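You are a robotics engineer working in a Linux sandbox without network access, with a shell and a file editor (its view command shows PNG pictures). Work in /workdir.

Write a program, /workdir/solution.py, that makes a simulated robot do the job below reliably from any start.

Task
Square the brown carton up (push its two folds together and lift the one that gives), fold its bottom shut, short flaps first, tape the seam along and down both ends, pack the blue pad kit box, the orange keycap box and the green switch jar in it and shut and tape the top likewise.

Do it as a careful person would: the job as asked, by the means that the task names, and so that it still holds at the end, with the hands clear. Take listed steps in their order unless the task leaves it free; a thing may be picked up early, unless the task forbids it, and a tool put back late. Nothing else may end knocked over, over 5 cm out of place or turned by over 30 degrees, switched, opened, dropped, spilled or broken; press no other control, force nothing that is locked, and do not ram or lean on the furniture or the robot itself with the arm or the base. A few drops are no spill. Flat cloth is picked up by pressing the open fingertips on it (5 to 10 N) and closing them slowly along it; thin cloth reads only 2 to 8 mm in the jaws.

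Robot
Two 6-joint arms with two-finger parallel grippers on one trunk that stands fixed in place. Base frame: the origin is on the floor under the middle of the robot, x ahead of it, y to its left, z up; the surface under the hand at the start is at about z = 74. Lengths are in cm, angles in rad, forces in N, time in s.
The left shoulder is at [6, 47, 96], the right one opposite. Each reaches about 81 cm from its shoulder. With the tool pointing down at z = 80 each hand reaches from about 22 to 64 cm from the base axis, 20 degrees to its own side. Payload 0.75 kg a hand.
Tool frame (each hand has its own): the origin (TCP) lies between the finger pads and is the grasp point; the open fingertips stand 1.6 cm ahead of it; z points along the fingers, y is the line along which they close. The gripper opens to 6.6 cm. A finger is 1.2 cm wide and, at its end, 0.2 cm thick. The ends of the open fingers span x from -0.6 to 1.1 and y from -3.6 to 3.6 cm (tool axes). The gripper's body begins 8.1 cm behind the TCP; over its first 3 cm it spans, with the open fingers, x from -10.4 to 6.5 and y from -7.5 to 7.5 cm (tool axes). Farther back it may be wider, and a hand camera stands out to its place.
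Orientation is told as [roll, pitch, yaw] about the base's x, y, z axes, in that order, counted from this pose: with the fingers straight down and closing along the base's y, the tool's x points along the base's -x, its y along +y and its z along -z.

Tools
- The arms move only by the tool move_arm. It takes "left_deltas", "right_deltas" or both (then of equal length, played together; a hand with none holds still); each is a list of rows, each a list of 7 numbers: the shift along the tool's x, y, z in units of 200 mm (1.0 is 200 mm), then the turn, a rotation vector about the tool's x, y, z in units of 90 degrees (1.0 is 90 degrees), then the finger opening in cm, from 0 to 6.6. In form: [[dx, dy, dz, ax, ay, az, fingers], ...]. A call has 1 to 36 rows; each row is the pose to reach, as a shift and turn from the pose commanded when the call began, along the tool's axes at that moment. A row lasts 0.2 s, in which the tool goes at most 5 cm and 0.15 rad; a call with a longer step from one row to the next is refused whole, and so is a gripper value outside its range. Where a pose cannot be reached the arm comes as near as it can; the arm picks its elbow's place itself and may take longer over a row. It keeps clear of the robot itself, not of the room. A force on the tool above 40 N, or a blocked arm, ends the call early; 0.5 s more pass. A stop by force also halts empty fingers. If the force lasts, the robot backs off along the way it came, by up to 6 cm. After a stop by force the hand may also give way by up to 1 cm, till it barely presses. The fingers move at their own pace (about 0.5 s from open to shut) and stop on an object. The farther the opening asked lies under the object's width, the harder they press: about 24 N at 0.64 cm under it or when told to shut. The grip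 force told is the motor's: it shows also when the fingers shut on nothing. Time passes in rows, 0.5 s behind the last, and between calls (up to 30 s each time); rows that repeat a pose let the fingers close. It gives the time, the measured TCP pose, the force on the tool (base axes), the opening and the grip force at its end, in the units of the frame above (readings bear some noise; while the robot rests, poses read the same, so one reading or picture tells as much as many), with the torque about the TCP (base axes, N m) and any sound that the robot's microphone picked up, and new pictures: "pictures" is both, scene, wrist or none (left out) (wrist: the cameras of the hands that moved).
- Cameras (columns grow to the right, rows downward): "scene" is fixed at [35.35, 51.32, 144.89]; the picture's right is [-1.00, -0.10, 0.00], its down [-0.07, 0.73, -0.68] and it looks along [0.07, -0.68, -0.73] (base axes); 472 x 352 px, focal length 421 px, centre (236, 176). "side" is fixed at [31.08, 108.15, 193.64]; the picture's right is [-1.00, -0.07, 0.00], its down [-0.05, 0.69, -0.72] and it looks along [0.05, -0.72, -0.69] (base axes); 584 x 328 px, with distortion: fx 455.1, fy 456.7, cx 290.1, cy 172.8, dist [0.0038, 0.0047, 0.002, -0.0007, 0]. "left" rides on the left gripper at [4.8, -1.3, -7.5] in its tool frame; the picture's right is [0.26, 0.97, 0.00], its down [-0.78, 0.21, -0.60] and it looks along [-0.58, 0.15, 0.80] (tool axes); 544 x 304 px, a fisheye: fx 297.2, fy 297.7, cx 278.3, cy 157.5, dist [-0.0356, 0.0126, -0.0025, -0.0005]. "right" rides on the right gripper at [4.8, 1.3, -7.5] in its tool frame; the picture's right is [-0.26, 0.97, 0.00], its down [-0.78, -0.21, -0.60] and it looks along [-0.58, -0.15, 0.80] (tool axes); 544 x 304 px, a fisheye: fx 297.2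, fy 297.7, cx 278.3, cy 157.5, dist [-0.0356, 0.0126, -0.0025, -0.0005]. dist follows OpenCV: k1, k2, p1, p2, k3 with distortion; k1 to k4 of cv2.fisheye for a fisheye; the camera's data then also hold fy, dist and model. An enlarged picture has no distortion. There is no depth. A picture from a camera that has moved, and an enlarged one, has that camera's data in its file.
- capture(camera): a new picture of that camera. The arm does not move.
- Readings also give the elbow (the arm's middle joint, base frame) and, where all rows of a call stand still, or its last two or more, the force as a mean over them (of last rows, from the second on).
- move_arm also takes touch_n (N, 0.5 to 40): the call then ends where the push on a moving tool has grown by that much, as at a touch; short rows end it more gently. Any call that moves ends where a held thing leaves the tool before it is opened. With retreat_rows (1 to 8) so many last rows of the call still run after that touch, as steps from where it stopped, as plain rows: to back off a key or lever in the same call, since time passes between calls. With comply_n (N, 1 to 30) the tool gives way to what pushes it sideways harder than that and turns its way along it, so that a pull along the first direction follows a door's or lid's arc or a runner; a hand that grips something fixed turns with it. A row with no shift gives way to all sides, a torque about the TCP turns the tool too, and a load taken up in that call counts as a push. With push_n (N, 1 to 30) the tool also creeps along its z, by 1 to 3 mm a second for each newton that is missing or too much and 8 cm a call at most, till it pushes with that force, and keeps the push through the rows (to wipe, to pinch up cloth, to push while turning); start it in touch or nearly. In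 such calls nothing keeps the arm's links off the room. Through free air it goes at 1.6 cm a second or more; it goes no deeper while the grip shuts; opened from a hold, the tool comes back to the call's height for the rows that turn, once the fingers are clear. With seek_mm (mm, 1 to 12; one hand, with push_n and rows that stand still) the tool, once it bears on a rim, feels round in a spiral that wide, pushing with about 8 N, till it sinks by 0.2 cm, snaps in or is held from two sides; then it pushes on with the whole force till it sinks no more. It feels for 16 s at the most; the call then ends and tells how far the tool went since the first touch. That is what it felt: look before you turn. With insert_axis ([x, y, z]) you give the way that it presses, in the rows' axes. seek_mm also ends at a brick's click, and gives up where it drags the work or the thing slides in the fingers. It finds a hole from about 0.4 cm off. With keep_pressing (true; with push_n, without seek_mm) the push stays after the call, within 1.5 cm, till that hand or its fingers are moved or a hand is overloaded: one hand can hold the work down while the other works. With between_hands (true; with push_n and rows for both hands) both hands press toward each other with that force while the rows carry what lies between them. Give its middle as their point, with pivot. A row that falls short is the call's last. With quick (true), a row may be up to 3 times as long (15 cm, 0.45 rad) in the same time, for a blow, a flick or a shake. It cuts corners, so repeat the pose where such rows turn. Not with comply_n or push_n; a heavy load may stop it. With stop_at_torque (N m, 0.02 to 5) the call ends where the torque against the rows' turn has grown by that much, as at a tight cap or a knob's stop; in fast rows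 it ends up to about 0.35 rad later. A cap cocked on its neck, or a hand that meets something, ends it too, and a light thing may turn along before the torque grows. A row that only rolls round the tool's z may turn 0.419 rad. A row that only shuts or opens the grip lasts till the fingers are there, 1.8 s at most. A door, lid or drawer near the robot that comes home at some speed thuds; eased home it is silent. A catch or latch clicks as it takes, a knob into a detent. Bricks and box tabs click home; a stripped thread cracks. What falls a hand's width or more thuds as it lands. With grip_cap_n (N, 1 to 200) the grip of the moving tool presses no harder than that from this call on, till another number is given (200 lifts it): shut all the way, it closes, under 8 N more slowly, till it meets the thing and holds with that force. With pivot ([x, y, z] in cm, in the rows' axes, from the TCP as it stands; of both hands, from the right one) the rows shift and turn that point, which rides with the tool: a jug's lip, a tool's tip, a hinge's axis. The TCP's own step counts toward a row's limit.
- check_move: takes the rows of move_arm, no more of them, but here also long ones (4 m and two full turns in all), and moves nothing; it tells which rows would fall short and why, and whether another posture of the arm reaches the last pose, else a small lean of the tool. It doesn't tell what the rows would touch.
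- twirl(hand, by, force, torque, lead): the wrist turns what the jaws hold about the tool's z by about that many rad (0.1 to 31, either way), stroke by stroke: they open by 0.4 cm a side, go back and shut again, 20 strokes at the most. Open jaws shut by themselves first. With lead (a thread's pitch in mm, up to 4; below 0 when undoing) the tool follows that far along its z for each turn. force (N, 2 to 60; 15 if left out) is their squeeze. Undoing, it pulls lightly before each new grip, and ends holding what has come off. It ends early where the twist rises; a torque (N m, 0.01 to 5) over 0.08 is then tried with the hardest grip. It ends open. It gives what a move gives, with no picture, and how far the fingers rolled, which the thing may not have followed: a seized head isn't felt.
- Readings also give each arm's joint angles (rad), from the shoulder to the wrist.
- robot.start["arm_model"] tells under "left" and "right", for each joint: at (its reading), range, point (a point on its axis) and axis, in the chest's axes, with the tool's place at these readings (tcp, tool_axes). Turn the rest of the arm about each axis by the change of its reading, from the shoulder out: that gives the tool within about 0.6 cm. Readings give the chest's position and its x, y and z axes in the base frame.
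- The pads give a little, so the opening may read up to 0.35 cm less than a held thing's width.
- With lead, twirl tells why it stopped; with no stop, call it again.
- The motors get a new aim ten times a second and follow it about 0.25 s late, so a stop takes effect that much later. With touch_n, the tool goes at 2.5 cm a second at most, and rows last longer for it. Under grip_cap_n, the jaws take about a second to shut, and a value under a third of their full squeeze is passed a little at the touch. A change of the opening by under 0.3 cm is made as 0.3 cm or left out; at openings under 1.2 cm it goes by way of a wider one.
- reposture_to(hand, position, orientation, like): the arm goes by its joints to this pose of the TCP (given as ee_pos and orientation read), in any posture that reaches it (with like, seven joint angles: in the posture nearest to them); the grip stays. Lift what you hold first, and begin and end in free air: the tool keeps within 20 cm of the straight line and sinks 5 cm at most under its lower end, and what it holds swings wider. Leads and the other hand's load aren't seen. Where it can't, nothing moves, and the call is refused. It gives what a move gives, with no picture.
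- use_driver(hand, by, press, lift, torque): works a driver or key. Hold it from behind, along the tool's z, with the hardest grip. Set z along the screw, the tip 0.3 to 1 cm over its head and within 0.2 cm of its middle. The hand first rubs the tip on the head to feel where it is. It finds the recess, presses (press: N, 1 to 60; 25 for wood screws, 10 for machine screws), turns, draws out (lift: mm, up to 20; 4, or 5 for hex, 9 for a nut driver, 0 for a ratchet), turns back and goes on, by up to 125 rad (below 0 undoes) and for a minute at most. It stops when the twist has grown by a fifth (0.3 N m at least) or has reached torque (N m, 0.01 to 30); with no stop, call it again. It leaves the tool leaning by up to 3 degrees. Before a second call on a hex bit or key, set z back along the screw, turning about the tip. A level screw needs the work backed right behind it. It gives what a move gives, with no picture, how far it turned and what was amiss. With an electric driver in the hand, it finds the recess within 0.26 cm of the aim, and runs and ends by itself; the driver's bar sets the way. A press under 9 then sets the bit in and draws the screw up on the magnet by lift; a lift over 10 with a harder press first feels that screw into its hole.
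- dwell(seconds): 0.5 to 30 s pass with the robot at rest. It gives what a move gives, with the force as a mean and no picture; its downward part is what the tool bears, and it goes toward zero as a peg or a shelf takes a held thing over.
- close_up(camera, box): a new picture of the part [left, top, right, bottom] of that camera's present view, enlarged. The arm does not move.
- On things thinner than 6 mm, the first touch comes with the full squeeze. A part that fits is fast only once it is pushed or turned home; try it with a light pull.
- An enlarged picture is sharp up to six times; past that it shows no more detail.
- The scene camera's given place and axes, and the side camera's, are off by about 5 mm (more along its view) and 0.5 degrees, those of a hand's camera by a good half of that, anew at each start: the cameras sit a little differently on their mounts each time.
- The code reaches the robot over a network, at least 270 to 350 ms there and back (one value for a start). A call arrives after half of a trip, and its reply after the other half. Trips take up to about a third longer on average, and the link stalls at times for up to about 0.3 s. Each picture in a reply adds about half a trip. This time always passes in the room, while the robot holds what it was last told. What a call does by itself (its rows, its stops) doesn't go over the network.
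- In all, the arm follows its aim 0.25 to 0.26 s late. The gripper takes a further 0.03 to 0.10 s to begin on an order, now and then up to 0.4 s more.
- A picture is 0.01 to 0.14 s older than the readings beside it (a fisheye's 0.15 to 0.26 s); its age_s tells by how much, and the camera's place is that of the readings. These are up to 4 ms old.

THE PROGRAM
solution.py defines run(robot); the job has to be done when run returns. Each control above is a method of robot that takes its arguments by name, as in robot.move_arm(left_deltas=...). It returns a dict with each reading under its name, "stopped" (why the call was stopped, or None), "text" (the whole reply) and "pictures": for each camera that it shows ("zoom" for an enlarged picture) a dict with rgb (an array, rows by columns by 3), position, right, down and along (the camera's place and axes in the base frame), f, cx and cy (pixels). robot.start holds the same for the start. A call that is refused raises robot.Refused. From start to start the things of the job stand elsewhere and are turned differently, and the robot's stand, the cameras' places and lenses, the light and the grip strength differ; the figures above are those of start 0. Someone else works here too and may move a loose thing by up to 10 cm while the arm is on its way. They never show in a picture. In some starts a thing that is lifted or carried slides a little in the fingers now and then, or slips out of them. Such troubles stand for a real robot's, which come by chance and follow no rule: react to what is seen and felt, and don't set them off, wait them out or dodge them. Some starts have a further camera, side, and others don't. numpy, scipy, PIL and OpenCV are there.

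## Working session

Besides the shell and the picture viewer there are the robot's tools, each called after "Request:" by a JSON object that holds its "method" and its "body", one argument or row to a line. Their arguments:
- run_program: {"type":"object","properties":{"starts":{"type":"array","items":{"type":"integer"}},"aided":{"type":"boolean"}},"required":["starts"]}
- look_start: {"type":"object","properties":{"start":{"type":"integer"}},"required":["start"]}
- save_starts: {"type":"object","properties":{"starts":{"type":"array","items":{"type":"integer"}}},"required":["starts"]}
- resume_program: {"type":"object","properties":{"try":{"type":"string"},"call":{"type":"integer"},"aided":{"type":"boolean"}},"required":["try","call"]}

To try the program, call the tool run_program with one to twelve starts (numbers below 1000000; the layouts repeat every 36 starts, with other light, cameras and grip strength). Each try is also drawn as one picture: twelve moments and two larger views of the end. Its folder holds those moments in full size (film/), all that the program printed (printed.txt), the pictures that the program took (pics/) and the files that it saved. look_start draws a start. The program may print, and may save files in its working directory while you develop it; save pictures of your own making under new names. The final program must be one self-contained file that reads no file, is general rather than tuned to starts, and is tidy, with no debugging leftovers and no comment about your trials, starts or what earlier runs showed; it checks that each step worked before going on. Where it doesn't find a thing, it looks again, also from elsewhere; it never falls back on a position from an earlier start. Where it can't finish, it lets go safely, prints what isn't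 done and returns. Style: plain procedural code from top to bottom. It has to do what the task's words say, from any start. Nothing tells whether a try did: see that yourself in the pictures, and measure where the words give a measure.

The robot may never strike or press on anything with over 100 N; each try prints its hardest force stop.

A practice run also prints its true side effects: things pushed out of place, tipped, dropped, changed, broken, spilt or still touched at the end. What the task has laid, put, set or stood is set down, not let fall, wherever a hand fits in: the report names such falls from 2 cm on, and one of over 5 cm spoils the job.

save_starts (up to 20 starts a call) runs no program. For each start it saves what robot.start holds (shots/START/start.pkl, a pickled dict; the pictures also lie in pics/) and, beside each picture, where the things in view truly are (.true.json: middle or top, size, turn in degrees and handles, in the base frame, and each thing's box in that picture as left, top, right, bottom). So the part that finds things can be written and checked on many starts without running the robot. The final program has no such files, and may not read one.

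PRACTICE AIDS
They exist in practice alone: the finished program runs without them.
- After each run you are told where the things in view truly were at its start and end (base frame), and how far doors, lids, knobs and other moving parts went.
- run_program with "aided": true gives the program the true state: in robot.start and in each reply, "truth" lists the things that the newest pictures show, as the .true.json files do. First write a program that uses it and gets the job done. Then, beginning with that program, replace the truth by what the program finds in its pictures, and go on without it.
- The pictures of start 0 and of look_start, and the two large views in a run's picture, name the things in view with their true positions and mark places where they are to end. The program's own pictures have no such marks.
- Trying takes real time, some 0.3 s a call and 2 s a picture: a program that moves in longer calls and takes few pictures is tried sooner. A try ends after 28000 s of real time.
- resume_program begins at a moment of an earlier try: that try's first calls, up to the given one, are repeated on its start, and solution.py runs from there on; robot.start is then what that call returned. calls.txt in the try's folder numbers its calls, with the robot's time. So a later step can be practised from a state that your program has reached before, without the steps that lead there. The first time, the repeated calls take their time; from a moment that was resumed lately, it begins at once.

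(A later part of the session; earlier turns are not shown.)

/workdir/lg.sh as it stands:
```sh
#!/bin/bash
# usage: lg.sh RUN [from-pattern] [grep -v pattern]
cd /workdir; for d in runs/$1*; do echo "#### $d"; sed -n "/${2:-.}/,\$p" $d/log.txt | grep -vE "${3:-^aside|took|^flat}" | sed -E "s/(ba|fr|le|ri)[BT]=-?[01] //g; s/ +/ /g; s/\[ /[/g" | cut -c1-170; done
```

Request:
{"method": "run_program", "body": {
  "starts": [6,29,12,19],
  "aided": true
}}

```text
start 6: the program ran to its end; ended at 380 s after 268 calls; force stops 0; side effects: none; picture: runs/043_start6/film.png
truly, at the start (base frame, cm): brown carton middle [47.3, -4.0, 74.2], turned -90.0 degrees; blue pad kit box middle [37.4, 24.0, 75.9], turned 142.0 degrees; brown carton inside top [42.8, -4.0, 81.8], turned -90.0 degrees; orange keycap box middle [49.8, 21.0, 75.3], turned -90.0 degrees; green switch jar middle [60.3, 19.0, 76.2], turned -90.0 degrees; brown carton front bottom flap middle [38.4, -4.0, 74.2], turned to 0.0 degrees (shut 90.0, open 0.0); brown carton left bottom flap middle [38.8, -0.5, 74.8], turned to 0.0 degrees (shut 90.0, open 0.0); brown carton back bottom flap middle [38.4, -19.0, 75.1], turned to 0.0 degrees (shut 90.0, open 0.0); brown carton left wall middle [47.3, -0.5, 74.8], turned to 2.0 degrees (shut 90.0, open 0.0); brown carton right bottom flap middle [38.8, -22.5, 74.4], turned to -0.0 degrees (shut 90.0, open 0.0); brown carton back wall middle [47.3, -19.0, 75.1], turned to 178.0 degrees (shut 90.0, open 0.0); brown carton right wall middle [47.3, -22.5, 74.4], turned to 2.0 degrees (shut 90.0, open 0.0); brown carton left top flap middle [55.8, -0.5, 74.8], turned to 0.0 degrees (shut 90.0, open 0.0); brown carton front top flap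 middle [56.2, -4.0, 74.2], turned to 0.0 degrees (shut 90.0, open 0.0); brown carton back top flap middle [56.2, -19.0, 75.1], turned to 0.0 degrees (shut 90.0, open 0.0); green plug middle [48.4, 48.5, 74.5], turned -90.0 degrees
truly, at the end (base frame, cm): brown carton middle [37.1, -2.8, 86.6], turned 153.0 degrees; blue pad kit box middle [37.1, 27.8, 75.9], turned -180.0 degrees; brown carton inside top [33.6, -9.6, 91.0], turned 153.0 degrees; orange keycap box middle [51.1, 24.1, 75.3], turned -90.0 degrees; green switch jar middle [59.9, 26.1, 76.3], turned -91.0 degrees; brown carton front bottom flap middle [36.7, -3.5, 95.4], turned to 11.7 degrees (shut 90.0, open 0.0); brown carton back bottom flap middle [31.2, -13.9, 94.3], turned to 46.5 degrees (shut 90.0, open 0.0); brown carton left bottom flap middle [40.1, -12.9, 91.4], turned to 88.0 degrees (shut 90.0, open 0.0); brown carton right bottom flap middle [26.9, -6.3, 91.4], turned to 87.2 degrees (shut 90.0, open 0.0); brown carton back wall middle [29.9, -16.4, 86.6], turned to 90.7 degrees (shut 90.0, open 0.0); brown carton left wall middle [43.4, -14.7, 86.6], turned to 89.3 degrees (shut 90.0, open 0.0); brown carton right wall middle [23.5, -4.5, 86.6], turned to 89.3 degrees (shut 90.0, open 0.0); brown carton front top flap middle [37.3, -2.3, 77.8], turned to -7.9 degrees (shut 90.0, open 0.0); brown carton back top flap middle [30.2, -15.8, 77.7], turned to 9.6 degrees (shut 90.0, open 0.0); brown carton left top flap middle [43.4, -14.7, 78.1], turned to 0.2 degrees (shut 90.0, open 0.0); brown carton right top flap middle [23.6, -4.5, 78.1], turned to 0.5 degrees (shut 90.0, open 0.0)
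truly, parts that move: brown carton front bottom flap turns from 90 (shut) to 0 (open) degrees: 0 at the start, -1.5 to 28.5 on the way, 11.7 at the end; brown carton left bottom flap turns from 90 (shut) to 0 (open) degrees: 0 at the start, 0 to 145.2 on the way, 88 at the end; brown carton back bottom flap turns from 90 (shut) to 0 (open) degrees: 0 at the start, -1.3 to 79.4 on the way, 46.5 at the end; brown carton left wall turns from 90 (shut) to 0 (open) degrees: 2 at the start, 2 to 132.6 on the way, 89.3 at the end; brown carton right bottom flap turns from 90 (shut) to 0 (open) degrees: -0 at the start, -0 to 142.4 on the way, 87.2 at the end; brown carton back wall turns from 90 (shut) to 0 (open) degrees: 178 at the start, 47.4 to 178 on the way, 90.7 at the end; brown carton right wall turns from 90 (shut) to 0 (open) degrees: 2 at the start, 2 to 132.6 on the way, 89.3 at the end; brown carton left top flap turns from 90 (shut) to 0 (open) degrees: 0 at the start, 0 to 0.2 on the way, 0.2 at the end

start 29: the program ran to its end; ended at 610 s after 335 calls; force stops 0; side effects: none; picture: runs/043_start29/film.png
truly, at the start (base frame, cm): brown carton middle [43.1, 2.8, 74.2], turned -86.0 degrees; blue pad kit box middle [25.8, 18.1, 75.9], turned -99.0 degrees; brown carton inside top [38.6, 2.4, 81.8], turned -86.0 degrees; orange keycap box middle [39.2, 25.6, 75.3], turned -46.0 degrees; green switch jar middle [51.8, 18.8, 76.2], turned -100.0 degrees; brown carton front bottom flap middle [34.2, 2.1, 74.2], turned to 0.0 degrees (shut 90.0, open 0.0); brown carton left bottom flap middle [34.4, 5.7, 74.8], turned to 0.0 degrees (shut 90.0, open 0.0); brown carton back bottom flap middle [35.3, -12.8, 75.1], turned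 to 0.0 degrees (shut 90.0, open 0.0); brown carton right bottom flap middle [36.0, -16.3, 74.4], turned to -0.0 degrees (shut 90.0, open 0.0); brown carton left wall middle [42.8, 6.3, 74.8], turned to 2.0 degrees (shut 90.0, open 0.0); brown carton back wall middle [44.2, -12.2, 75.1], turned to 178.0 degrees (shut 90.0, open 0.0); brown carton right wall middle [44.5, -15.7, 74.4], turned to 2.0 degrees (shut 90.0, open 0.0); brown carton front top flap middle [52.0, 3.4, 74.2], turned to 0.0 degrees (shut 90.0, open 0.0); brown carton left top flap middle [51.3, 6.9, 74.8], turned to 0.0 degrees (shut 90.0, open 0.0); brown carton back top flap middle [53.1, -11.5, 75.1], turned to 0.0 degrees (shut 90.0, open 0.0); brown carton right top flap middle [52.9, -15.1, 74.4], turned to -0.0 degrees (shut 90.0, open 0.0)
truly, at the end (base frame, cm): brown carton middle [37.7, -2.3, 86.6], turned 157.0 degrees; blue pad kit box middle [26.3, 24.0, 75.9], turned -89.0 degrees; brown carton inside top [34.7, -9.4, 91.1], turned 157.0 degrees; orange keycap box middle [48.3, 27.3, 75.3], turned 1.0 degrees; green switch jar middle [51.8, 18.8, 76.2], turned -100.0 degrees; brown carton front bottom flap middle [37.4, -2.8, 95.4], turned to 8.6 degrees (shut 90.0, open 0.0); brown carton back bottom flap middle [32.3, -13.4, 94.0], turned to 52.5 degrees (shut 90.0, open 0.0); brown carton right bottom flap middle [27.5, -6.5, 91.3], turned to 89.2 degrees (shut 90.0, open 0.0); brown carton left bottom flap middle [41.2, -12.0, 91.4], turned to 88.1 degrees (shut 90.0, open 0.0); brown carton back wall middle [31.1, -16.2, 86.6], turned to 92.5 degrees (shut 90.0, open 0.0); brown carton right wall middle [24.1, -4.9, 86.6], turned to 87.5 degrees (shut 90.0, open 0.0);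 brown carton left wall middle [44.7, -13.6, 86.6], turned to 87.5 degrees (shut 90.0, open 0.0); brown carton front top flap middle [37.9, -1.8, 77.7], turned to -8.5 degrees (shut 90.0, open 0.0); brown carton back top flap middle [31.3, -15.7, 77.7], turned to 8.2 degrees (shut 90.0, open 0.0); brown carton right top flap middle [24.1, -4.9, 78.1], turned to -0.0 degrees (shut 90.0, open 0.0); brown carton left top flap middle [44.7, -13.6, 78.1], turned to 0.0 degrees (shut 90.0, open 0.0)
truly, parts that move: brown carton front bottom flap turns from 90 (shut) to 0 (open) degrees: 0 at the start, -1.5 to 21.8 on the way, 8.6 at the end; brown carton left bottom flap turns from 90 (shut) to 0 (open) degrees: 0 at the start, 0 to 145.2 on the way, 88.1 at the end; brown carton back bottom flap turns from 90 (shut) to 0 (open) degrees: 0 at the start, -3.7 to 89 on the way, 52.5 at the end; brown carton right bottom flap turns from 90 (shut) to 0 (open) degrees: -0 at the start, -0 to 147.1 on the way, 89.2 at the end; brown carton left wall turns from 90 (shut) to 0 (open) degrees: 2 at the start, 2 to 135 on the way, 87.5 at the end; brown carton back wall turns from 90 (shut) to 0 (open) degrees: 178 at the start, 45 to 178 on the way, 92.5 at the end; brown carton right wall turns from 90 (shut) to 0 (open) degrees: 2 at the start, 2 to 135 on the way, 87.5 at the end; brown carton front top flap turns from 90 (shut) to 0 (open) degrees: 0 at the start, -20 to 3.3 on the way, -8.5 at the end

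start 12: the program ran to its end; ended at 418 s after 291 calls; force stops 0; side effects: none; picture: runs/043_start12/film.png
truly, at the start (base frame, cm): brown carton middle [43.1, -11.8, 74.2], turned -73.0 degrees; blue pad kit box middle [31.2, 10.4, 75.9], turned -75.0 degrees; brown carton inside top [38.8, -13.1, 81.8], turned -73.0 degrees; orange keycap box middle [42.0, 14.3, 75.3], turned -89.0 degrees; green switch jar middle [55.4, 6.4, 76.2], turned -58.0 degrees; brown carton back wall middle [47.4, -26.2, 75.1], turned to 178.0 degrees (shut 90.0, open 0.0); brown carton back bottom flap middle [38.9, -28.7, 75.1], turned to 0.0 degrees (shut 90.0, open 0.0); brown carton right wall middle [48.4, -29.6, 74.4], turned to 2.0 degrees (shut 90.0, open 0.0); brown carton right bottom flap middle [40.3, -32.0, 74.4], turned to -0.0 degrees (shut 90.0, open 0.0); brown carton back top flap middle [55.9, -23.6, 75.1], turned to 0.0 degrees (shut 90.0, open 0.0); brown carton right top flap middle [56.5, -27.1, 74.4], turned to -0.0 degrees (shut 90.0, open 0.0); brown carton front bottom flap middle [34.6, -14.4, 74.2], turned to 0.0 degrees (shut 90.0, open 0.0); brown carton left wall middle [42.1, -8.5, 74.8], turned to 2.0 degrees (shut 90.0, open 0.0); brown carton left bottom flap middle [34.0, -10.9, 74.8], turned to 0.0 degrees (shut 90.0, open 0.0); brown carton front top flap middle [51.6, -9.3, 74.2], turned to 0.0 degrees (shut 90.0, open 0.0); brown carton left top flap middle [50.2, -6.0, 74.8], turned to 0.0 degrees (shut 90.0, open 0.0)
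truly, at the end (base frame, cm): brown carton middle [36.8, -1.8, 86.6], turned 154.0 degrees; blue pad kit box middle [31.7, 22.7, 75.9], turned 0.0 degrees; brown carton inside top [33.4, -8.6, 91.1], turned 154.0 degrees; orange keycap box middle [48.0, 20.0, 75.3], turned -45.0 degrees; green switch jar middle [54.0, 25.4, 76.3], turned -46.0 degrees; brown carton front bottom flap middle [36.4, -2.5, 95.4], turned to 13.1 degrees (shut 90.0, open 0.0); brown carton back bottom flap middle [30.8, -12.5, 93.9], turned to 53.3 degrees (shut 90.0, open 0.0); brown carton right bottom flap middle [26.5, -5.4, 91.4], turned to 88.7 degrees (shut 90.0, open 0.0); brown carton left bottom flap middle [39.8, -11.7, 91.3], turned to 89.7 degrees (shut 90.0, open 0.0); brown carton back wall middle [29.5, -15.3, 86.6], turned to 92.3 degrees (shut 90.0, open 0.0); brown carton right wall middle [23.1, -3.5, 86.6], turned to 87.7 degrees (shut 90.0, open 0.0); brown carton left wall middle [43.2, -13.5, 86.6], turned to 87.7 degrees (shut 90.0, open 0.0); brown carton front top flap middle [37.0, -1.3, 77.8], turned to -6.6 degrees (shut 90.0, open 0.0); brown carton back top flap middle [29.8, -14.7, 77.7], turned to 9.1 degrees (shut 90.0, open 0.0); brown carton right top flap middle [23.2, -3.5, 78.1], turned to -0.1 degrees (shut 90.0, open 0.0); brown carton left top flap middle [43.2, -13.5, 78.1], turned to 0.3 degrees (shut 90.0, open 0.0)
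truly, parts that move: brown carton back wall turns from 90 (shut) to 0 (open) degrees: 178 at the start, 47.6 to 178 on the way, 92.3 at the end; brown carton back bottom flap turns from 90 (shut) to 0 (open) degrees: 0 at the start, -4.3 to 90.4 on the way, 53.3 at the end; brown carton right wall turns from 90 (shut) to 0 (open) degrees: 2 at the start, 2 to 132.4 on the way, 87.7 at the end; brown carton right bottom flap turns from 90 (shut) to 0 (open) degrees: -0 at the start, -0 to 142.2 on the way, 88.7 at the end; brown carton back top flap turns from 90 (shut) to 0 (open) degrees: 0 at the start, -5.7 to 19 on the way, 9.1 at the end; brown carton right top flap turns from 90 (shut) to 0 (open) degrees: -0 at the start, -0.1 to -0 on the way, -0.1 at the end; brown carton front bottom flap turns from 90 (shut) to 0 (open) degrees: 0 at the start, -1.5 to 30.2 on the way, 13.1 at the end; brown carton left wall turns from 90 (shut) to 0 (open) degrees: 2 at the start, 2 to 132.4 on the way, 87.7 at the end

start 19: the program ran to its end; ended at 522 s after 293 calls; force stops 3, the hardest at 40 N; side effects: carton right is still touched; picture: runs/043_start19/film.png
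truly, at the start (base frame, cm): brown carton middle [48.2, -4.4, 74.2], turned -87.0 degrees; blue pad kit box middle [47.6, 16.2, 75.9], turned 89.0 degrees; brown carton inside top [43.8, -4.7, 81.8], turned -87.0 degrees; orange keycap box middle [57.3, 15.6, 75.3], turned 97.0 degrees; green switch jar middle [66.1, 15.2, 76.2], turned -113.0 degrees; brown carton back bottom flap middle [40.2, -19.9, 75.1], turned to 0.0 degrees (shut 90.0, open 0.0); brown carton front bottom flap middle [39.4, -4.9, 74.2], turned to 0.0 degrees (shut 90.0, open 0.0); brown carton left bottom flap middle [39.5, -1.4, 74.8], turned to 0.0 degrees (shut 90.0, open 0.0); brown carton right bottom flap middle [40.8, -23.4, 74.4], turned to -0.0 degrees (shut 90.0, open 0.0); brown carton back wall middle [49.1, -19.4, 75.1], turned to 178.0 degrees (shut 90.0, open 0.0); brown carton left wall middle [48.0, -0.9, 74.8], turned to 2.0 degrees (shut 90.0, open 0.0); brown carton right wall middle [49.3, -22.9, 74.4], turned to 2.0 degrees (shut 90.0, open 0.0); brown carton back top flap middle [57.9, -18.9, 75.1], turned to 0.0 degrees (shut 90.0, open 0.0); brown carton front top flap middle [57.1, -3.9, 74.2], turned to 0.0 degrees (shut 90.0, open 0.0); brown carton left top flap middle [56.5, -0.4, 74.8], turned to 0.0 degrees (shut 90.0, open 0.0); brown carton right top flap middle [57.7, -22.4, 74.4], turned to -0.0 degrees (shut 90.0, open 0.0)
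truly, at the end (base frame, cm): brown carton middle [29.3, 11.0, 85.9], turned 178.0 degrees; blue pad kit box middle [42.0, 24.9, 75.9], turned -179.0 degrees; brown carton inside top [28.0, 3.3, 90.2], turned 178.0 degrees; orange keycap box middle [55.9, 27.5, 75.3], turned 3.0 degrees; green switch jar middle [56.7, 20.8, 76.3], turned -118.0 degrees; brown carton left bottom flap middle [34.7, 3.1, 93.1], turned to 76.0 degrees (shut 90.0, open 0.0); brown carton back bottom flap middle [26.2, -4.6, 94.4], turned to -3.6 degrees (shut 90.0, open 0.0); brown carton front bottom flap middle [27.1, 11.1, 94.5], turned to -1.0 degrees (shut 90.0, open 0.0); brown carton right bottom flap middle [16.5, 3.7, 91.4], turned to 8.1 degrees (shut 90.0, open 0.0); brown carton left wall middle [39.7, 2.9, 88.7], turned to 88.7 degrees (shut 90.0, open 0.0); brown carton back wall middle [28.5, -4.4, 85.8], turned to 91.3 degrees (shut 90.0, open 0.0); brown carton right wall middle [18.1, 3.7, 83.0], turned to 88.7 degrees (shut 90.0, open 0.0); brown carton left top flap middle [41.9, 2.9, 80.4], turned to -0.6 degrees (shut 90.0, open 0.0); brown carton back top flap middle [30.7, -4.9, 77.2], turned to -7.8 degrees (shut 90.0, open 0.0); brown carton front top flap middle [31.5, 10.2, 77.4], turned to 11.1 degrees (shut 90.0, open 0.0); brown carton right top flap middle [20.3, 3.7, 74.8], turned to 1.1 degrees (shut 90.0, open 0.0)
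truly, parts that move: brown carton back bottom flap turns from 90 (shut) to 0 (open) degrees: 0 at the start, -3.6 to 1.4 on the way, -3.6 at the end; brown carton front bottom flap turns from 90 (shut) to 0 (open) degrees: 0 at the start, -1.5 to 2.2 on the way, -1 at the end; brown carton left bottom flap turns from 90 (shut) to 0 (open) degrees: 0 at the start, -15.6 to 126.1 on the way, 76 at the end; brown carton right bottom flap turns from 90 (shut) to 0 (open) degrees: -0 at the start, -3.6 to 61.2 on the way, 8.1 at the end; brown carton back wall turns from 90 (shut) to 0 (open) degrees: 178 at the start, 45 to 178 on the way, 91.3 at the end; brown carton left wall turns from 90 (shut) to 0 (open) degrees: 2 at the start, 2 to 135 on the way, 88.7 at the end; brown carton right wall turns from 90 (shut) to 0 (open) degrees: 2 at the start, 2 to 135 on the way, 88.7 at the end; brown carton back top flap turns from 90 (shut) to 0 (open) degrees: 0 at the start, -18.6 to 1.4 on the way, -7.8 at the end
```

```bash
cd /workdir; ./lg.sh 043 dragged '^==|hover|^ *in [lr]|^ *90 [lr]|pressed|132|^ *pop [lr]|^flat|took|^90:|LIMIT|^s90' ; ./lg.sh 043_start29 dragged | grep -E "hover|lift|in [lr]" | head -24
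```

```text
#### runs/043_start12
dragged [39.7 -9.3 74. ] -90 [39. -9. 74.]
lift [0.51, 0.12]
pop: t=169 c=[40.5 -17.3 75.2] az=-89 w=[1. 0. -0.] leW=2 
 STOPPED 166 stopped in row 23 (right hand): the arm was blocked; the commanded pose is now the measured one
press 4.72 False
 STOPPED 179 stopped in row 7 (right hand): the arm was blocked; the commanded pose is now the measured one
squared: t=191 c=[42.7 -14.5 74.6] az=-88 w=[1. 0. -0.] leW=2 
lift [0.64, 0.24]
pop: t=221 c=[43.5 -14.8 75.4] az=-88 w=[1. 0. -0.] leW=8 
press 0.7 True
squared: t=262 c=[42.8 -5.6 81.9] az=-89 w=[1. 0. -0.] leW=89 
 pinch r p=[38.6 -5.7 89.7] err=[-0. 0.2 0.1] F=[-3. -7. 4.] o=0.25 g=32.7
standing: t=299 c=[33.4 -5.5 86.6] az=158 w=[-0. -0. -1.] leW=85 
 over l p=[25.5 -2. 90. ] err=[1.3 0. 1. ] F=[7. -8. 6.] o=0.0 g=23.9
 over r p=[41.7 -7.9 89.3] err=[-1. 1.1 0.3] F=[-13. -8. 2.] o=0.0 g=25.7
over: t=319 c=[33.8 -5.1 86.6] az=158 w=[-0. -0. -1.] frT=3 leB=147 leW=88 riB=142 
shorts: t=370 c=[34.1 -5.8 86.6] az=157 w=[-0. -0. -1.] leB=94 leW=87 riB=94 
l60: t=387 c=[34. -7.2 86.6] az=152 w=[-0. -0. -1.] baB=65 baT=7 frB=30 frT=-5 leB=94 leW=87 riB=93 
 longs l p=[36.5 -3.3 98.8] err=[0.8 -1.2 6.3] F=[1. -0. 39.] o=2.16 g=33.0
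 longs r p=[33.2 -9.5 93.4] err=[0.2 0.1 1. ] F=[1. -3. 13.] o=0.0 g=24.9
longs: t=390 c=[33.2 -8.6 86.4] az=152 w=[-0. -0. -1.] baB=90 baT=18 frB=27 frT=-16 leB=94 leW=87 riB=93 
released: t=416 c=[33.2 -8.6 86.6] az=154 w=[-0. -0. -1.] baB=53 baT=9 frB=13 frT=-7 leB=90 leW=88 riB=89 
FAILED longs
#### runs/043_start19
dragged [42.7 -6.4 74. ] -90 [42. -6.5 74. ]
lift [-0.39, -0.1]
pop: t=172 c=[43.6 -13.9 75.2] az=-91 w=[1. -0. -0.] leW=2 
press 0.45 True
squared: t=213 c=[45. -10. 83.8] az=-104 w=[1. -0.2 0. ] leW=84 
 pinch r p=[41.1 -9.9 89. ] err=[0. 0. -0.3] F=[-2. -5. 3.] o=0.29 g=23.8
 STOPPED 202 stopped in row 1 (right hand): the force on the tool passed its limit at 40 N (the readings are from after the
standing: t=248 c=[40.5 -6. 86.6] az=158 w=[-0. -0. -1.] baB=-2 leW=94 
 STOPPED 219 stopped in row 4 (right hand): the force on the tool passed its limit at 40 N (the readings are from after the
 over l p=[36.7 -3.2 94.3] err=[0. 0. 0.] F=[8. -14. 0.] o=0.0 g=17.7
 over r p=[46.8 -6.8 97.4] err=[0. 0. 0.] F=[-12. -11. -5.] o=2.08 g=0.0
over: t=266 c=[38.3 -3.9 86.6] az=160 w=[-0. -0. -1.] baB=-2 frT=3 leB=19 leW=88 riB=33 
shorts: t=318 c=[36.7 -3.7 92. ] az=162 w=[0.1 0.1 -1. ] baB=-2 leB=-14 leW=85 riB=30 
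 STOPPED 240 stopped in row 7 (right hand): the force on the tool passed its limit at 40 N (the readings are from after the
 over l p=[29.9 -0.7 90.6] err=[0. 0. 0.] F=[-4. 7. -2.] o=0.0 g=18.8
 over r p=[42.9 -2.7 95.6] err=[0. 0. 0.] F=[10. 8. 6.] o=0.26 g=24.0
over: t=334 c=[31.3 -0.6 86.9] az=171 w=[-0. -0. -1.] baB=-2 frT=16 leB=-9 leW=87 riB=44 
shorts: t=386 c=[33.6 -1.4 92.9] az=167 w=[0.2 0.2 -1. ] baB=-2 frT=5 leB=-15 leW=83 riB=33 
 over l p=[26.6 0.6 90.9] err=[2.7 0. 1.9] F=[11. -6. 17.] o=0.0 g=18.6
 over r p=[41. -0.4 94.6] err=[-2.3 2.9 5.6] F=[-21. -12. 28.] o=0.29 g=24.8
over: t=402 c=[29.9 1.8 86.1] az=167 w=[0. -0. -1.] baB=-3 baT=-16 frT=21 leB=-12 leW=92 riB=31 
shorts: t=454 c=[30.1 0.3 94.2] az=170 w=[0.1 0.2 -1. ] baB=-3 baT=-5 frT=10 leB=-14 leW=84 riB=27 
 over l p=[21.3 1.7 90.5] err=[1. -0.1 1.6] F=[2. 0. 18.] o=0.0 g=16.6
 over r p=[37.5 0.7 91.9] err=[-2.3 1.9 2.9] F=[-15. -9. 20.] o=0.0 g=18.8
over: t=467 c=[29.7 3.6 86.1] az=180 w=[0.1 -0. -1. ] baB=-3 baT=-12 frT=16 leB=124 leW=87 
shorts: t=518 c=[28.9 3.3 85.8] az=178 w=[0.2 -0. -1. ] baB=-4 baT=-8 frT=11 leB=76 leW=89 riB=8 
FAILED shorts
#### runs/043_start29
dragged [39.7 -1.8 74. ] -90 [39. -2. 74.]
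lift [0.84, -0.04]
pop: t=152 c=[39.7 -8.5 74.6] az=-91 w=[1. -0. -0.] leW=2 
press 2.95 False
squared: t=178 c=[39.7 -8.5 74.6] az=-91 w=[1. -0. -0.] leW=2 
lift [-0.4, 0.01]
pop: t=210 c=[40.4 -8.9 75.2] az=-89 w=[1. 0. -0.] leW=2 
press 1.2 True
squared: t=252 c=[39.7 -2. 81.9] az=-89 w=[1. 0. -0.] leW=93 
 pinch r p=[35.6 -1.5 89.8] err=[0.1 0.2 0.3] F=[-1. -3. 6.] o=0.31 g=21.0
standing: t=291 c=[34.4 -6.3 86.6] az=158 w=[-0. -0. -1.] leW=87 
 over l p=[26.4 -2.7 90. ] err=[1.2 0. 1. ] F=[8. -9. 2.] o=0.0 g=16.9
 over r p=[42.6 -8.7 89.5] err=[-1. 1.1 0.5] F=[-10. -5. 2.] o=0.0 g=15.2
over: t=311 c=[34.6 -6. 86.6] az=157 w=[-0. -0. -1.] frT=3 leB=142 leW=88 riB=144 
shorts: t=363 c=[34.5 -6.5 86.6] az=156 w=[-0. -0. -1.] leB=88 leW=88 riB=89 
 over l p=[26.3 -2.9 89.7] err=[0.9 -0. 0.7] F=[7. -12. 3.] o=0.0 g=15.4
 over r p=[43. -9.4 89.6] err=[-0.6 0.8 0.6] F=[-14. -7. 5.] o=0.0 g=15.3
over: t=379 c=[34.7 -6.3 86.6] az=157 w=[-0. -0. -1.] frT=2 leB=145 leW=88 riB=147 
shorts: t=430 c=[34.6 -6.5 86.6] az=157 w=[-0. -0. -1.] leB=88 leW=88 riB=89 
 over l p=[26.4 -3. 89.7] err=[0.9 -0.1 0.7] F=[7. -13. 4.] o=0.0 g=14.6
 over r p=[43.2 -9.4 89.6] err=[-0.6 0.8 0.6] F=[-13. -7. 5.] o=0.0 g=16.2
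over: t=444 c=[34.9 -6.4 86.6] az=157 w=[-0. -0. -1.] frT=2 leB=145 leW=88 riB=147 
shorts: t=496 c=[34.8 -6.6 86.6] az=157 w=[-0. -0. -1.] leB=88 leW=88 riB=89 
 over l p=[26.5 -3.1 89.7] err=[0.8 -0.1 0.7] F=[7. -12. 3.] o=0.0 g=15.0
 over r p=[43.4 -9.2 89.6] err=[-0.6 1. 0.6] F=[-15. -7. 6.] o=0.0 g=14.6
over: t=510 c=[34.9 -6.3 86.6] az=158 w=[-0. -0. -1.] frT=2 leB=145 leW=88 riB=147 
shorts: t=561 c=[35. -6.6 86.6] az=157 w=[-0. -0. -1.] leB=88 leW=88 riB=89 
l60: t=579 c=[35.4 -7.7 86.6] az=154 w=[-0. -0. -1.] baB=58 baT=8 frB=22 frT=-6 leB=88 leW=87 riB=89 
 longs l p=[37.4 -4. 98. ] err=[0.8 -1.1 5.5] F=[5. -2. 33.] o=2.31 g=19.4
 longs r p=[34.2 -10.3 93.1] err=[0.3 0.1 0.7] F=[1. 1. 7.] o=0.0 g=16.4
longs: t=582 c=[34.6 -9.3 86.3] az=154 w=[-0. -0. -1.] baB=87 baT=19 frB=19 frT=-20 leB=89 leW=87 riB=90 
released: t=607 c=[34.4 -9.2 86.6] az=157 w=[-0. -0. -1.] baB=52 baT=8 frB=9 frT=-8 leB=88 leW=88 riB=89 
FAILED longs
#### runs/043_start6
dragged [39.6 -2. 74. ] -89 [39. -2. 74.]
lift [0.35, 0.03]
pop: t=185 c=[40.6 -9.8 75.3] az=-88 w=[1. 0. -0.] leW=2 
press 0.95 True
squared: t=226 c=[39. -1.9 81.9] az=-89 w=[1. 0. -0.] leW=89 
 pinch r p=[34.7 -1.8 89.6] err=[-0.2 0.3 0. ] F=[-1. -8. 4.] o=0.27 g=29.0
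standing: t=264 c=[34.8 -5.8 86.6] az=155 w=[-0. -0. -1.] leW=88 
 over l p=[27.1 -1.9 89.9] err=[1.4 0.1 0.9] F=[10. -11. 5.] o=0.0 g=22.6
 over r p=[43. -8.7 89.1] err=[-0.9 1. 0.1] F=[-12. -5. 1.] o=0.0 g=22.1
over: t=283 c=[35.1 -5.9 86.7] az=155 w=[-0. -0. -1.] frT=3 leB=143 leW=87 riB=142 
shorts: t=334 c=[35. -6.4 86.6] az=154 w=[-0. -0. -1.] leB=95 leW=87 riB=96 
l60: t=350 c=[35.2 -7.7 86.6] az=149 w=[-0. -0. -1.] baB=61 baT=6 frB=28 frT=-4 leB=91 leW=87 riB=89 
 longs l p=[37.4 -4.2 98.6] err=[0.7 -1.4 6.1] F=[5. -3. 37.] o=2.05 g=29.4
 longs r p=[34.4 -9.8 93.6] err=[0.7 0.3 1.2] F=[4. 6. 7.] o=0.0 g=22.5
longs: t=353 c=[34.1 -9.5 86.3] az=149 w=[-0. -0. -1.] baB=78 baT=20 frB=24 frT=-20 leB=91 leW=87 riB=89 
released: t=378 c=[33.5 -9.6 86.6] az=153 w=[-0. -0. -1.] baB=46 baT=10 frB=12 frT=-8 leB=88 leW=89 riB=87 
FAILED longs
lift [0.84, -0.04]
 hover [0.47, 0.09] [0.32, -0.06]
 hover [0.21, 0.07] [0.39, -0.08]
 hover [0.15, 0.06] [0.4, -0.09]
 hover [0.13, 0.06] [0.39, -0.09]
 hover [0.04, 0.06] [0.3, -0.09]
 hover [0.04, 0.06] [0.3, -0.09]
 in l p=[37.3 9.7 76.2] err=[0.2 -0.1 0.3] F=[-6. 6. 3.] o=0.0 g=14.7
 in r p=[37.3 -29.1 75.8] err=[0.2 -0.2 -0.1] F=[-5. -3. 4.] o=0.99 g=0.0
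lift [-0.4, 0.01]
 hover [0.04, 0.14] [-0.11, -0.01]
 hover [0.13, 0.16] [-0.02, 0.01]
 hover [0.11, 0.1] [-0.04, -0.03]
 hover [0.12, 0.12] [-0.03, -0.01]
 hover [0.1, 0.01] [-0.05, -0.12]
 hover [0.04, 0.01] [-0.11, -0.12]
 in l p=[37.3 10.7 75. ] err=[0. 0.1 -0.1] F=[-6. 6. 4.] o=0.0 g=14.8
 in r p=[37.1 -28.6 75.7] err=[0.2 -0.6 -0.1] F=[-7. -7. 7.] o=0.79 g=0.2
```

```bash
cd /workdir; ls; wc -l src/*
```

```text
__pycache__
build.py
calib.py
dev.py
dry.py
last.sh
lg.sh
lib.py
mont.py
pics
rect.py
runs
scan.py
search.py
search2.py
search3.py
shots
solution.py
src
start0
t1.py
topview.py
v
  241 src/a_motion.py
   84 src/b_truth.py
  498 src/c_job.py
   52 src/d_main.py
   54 src/devhead.py
   21 src/t_probe.py
  950 total
```

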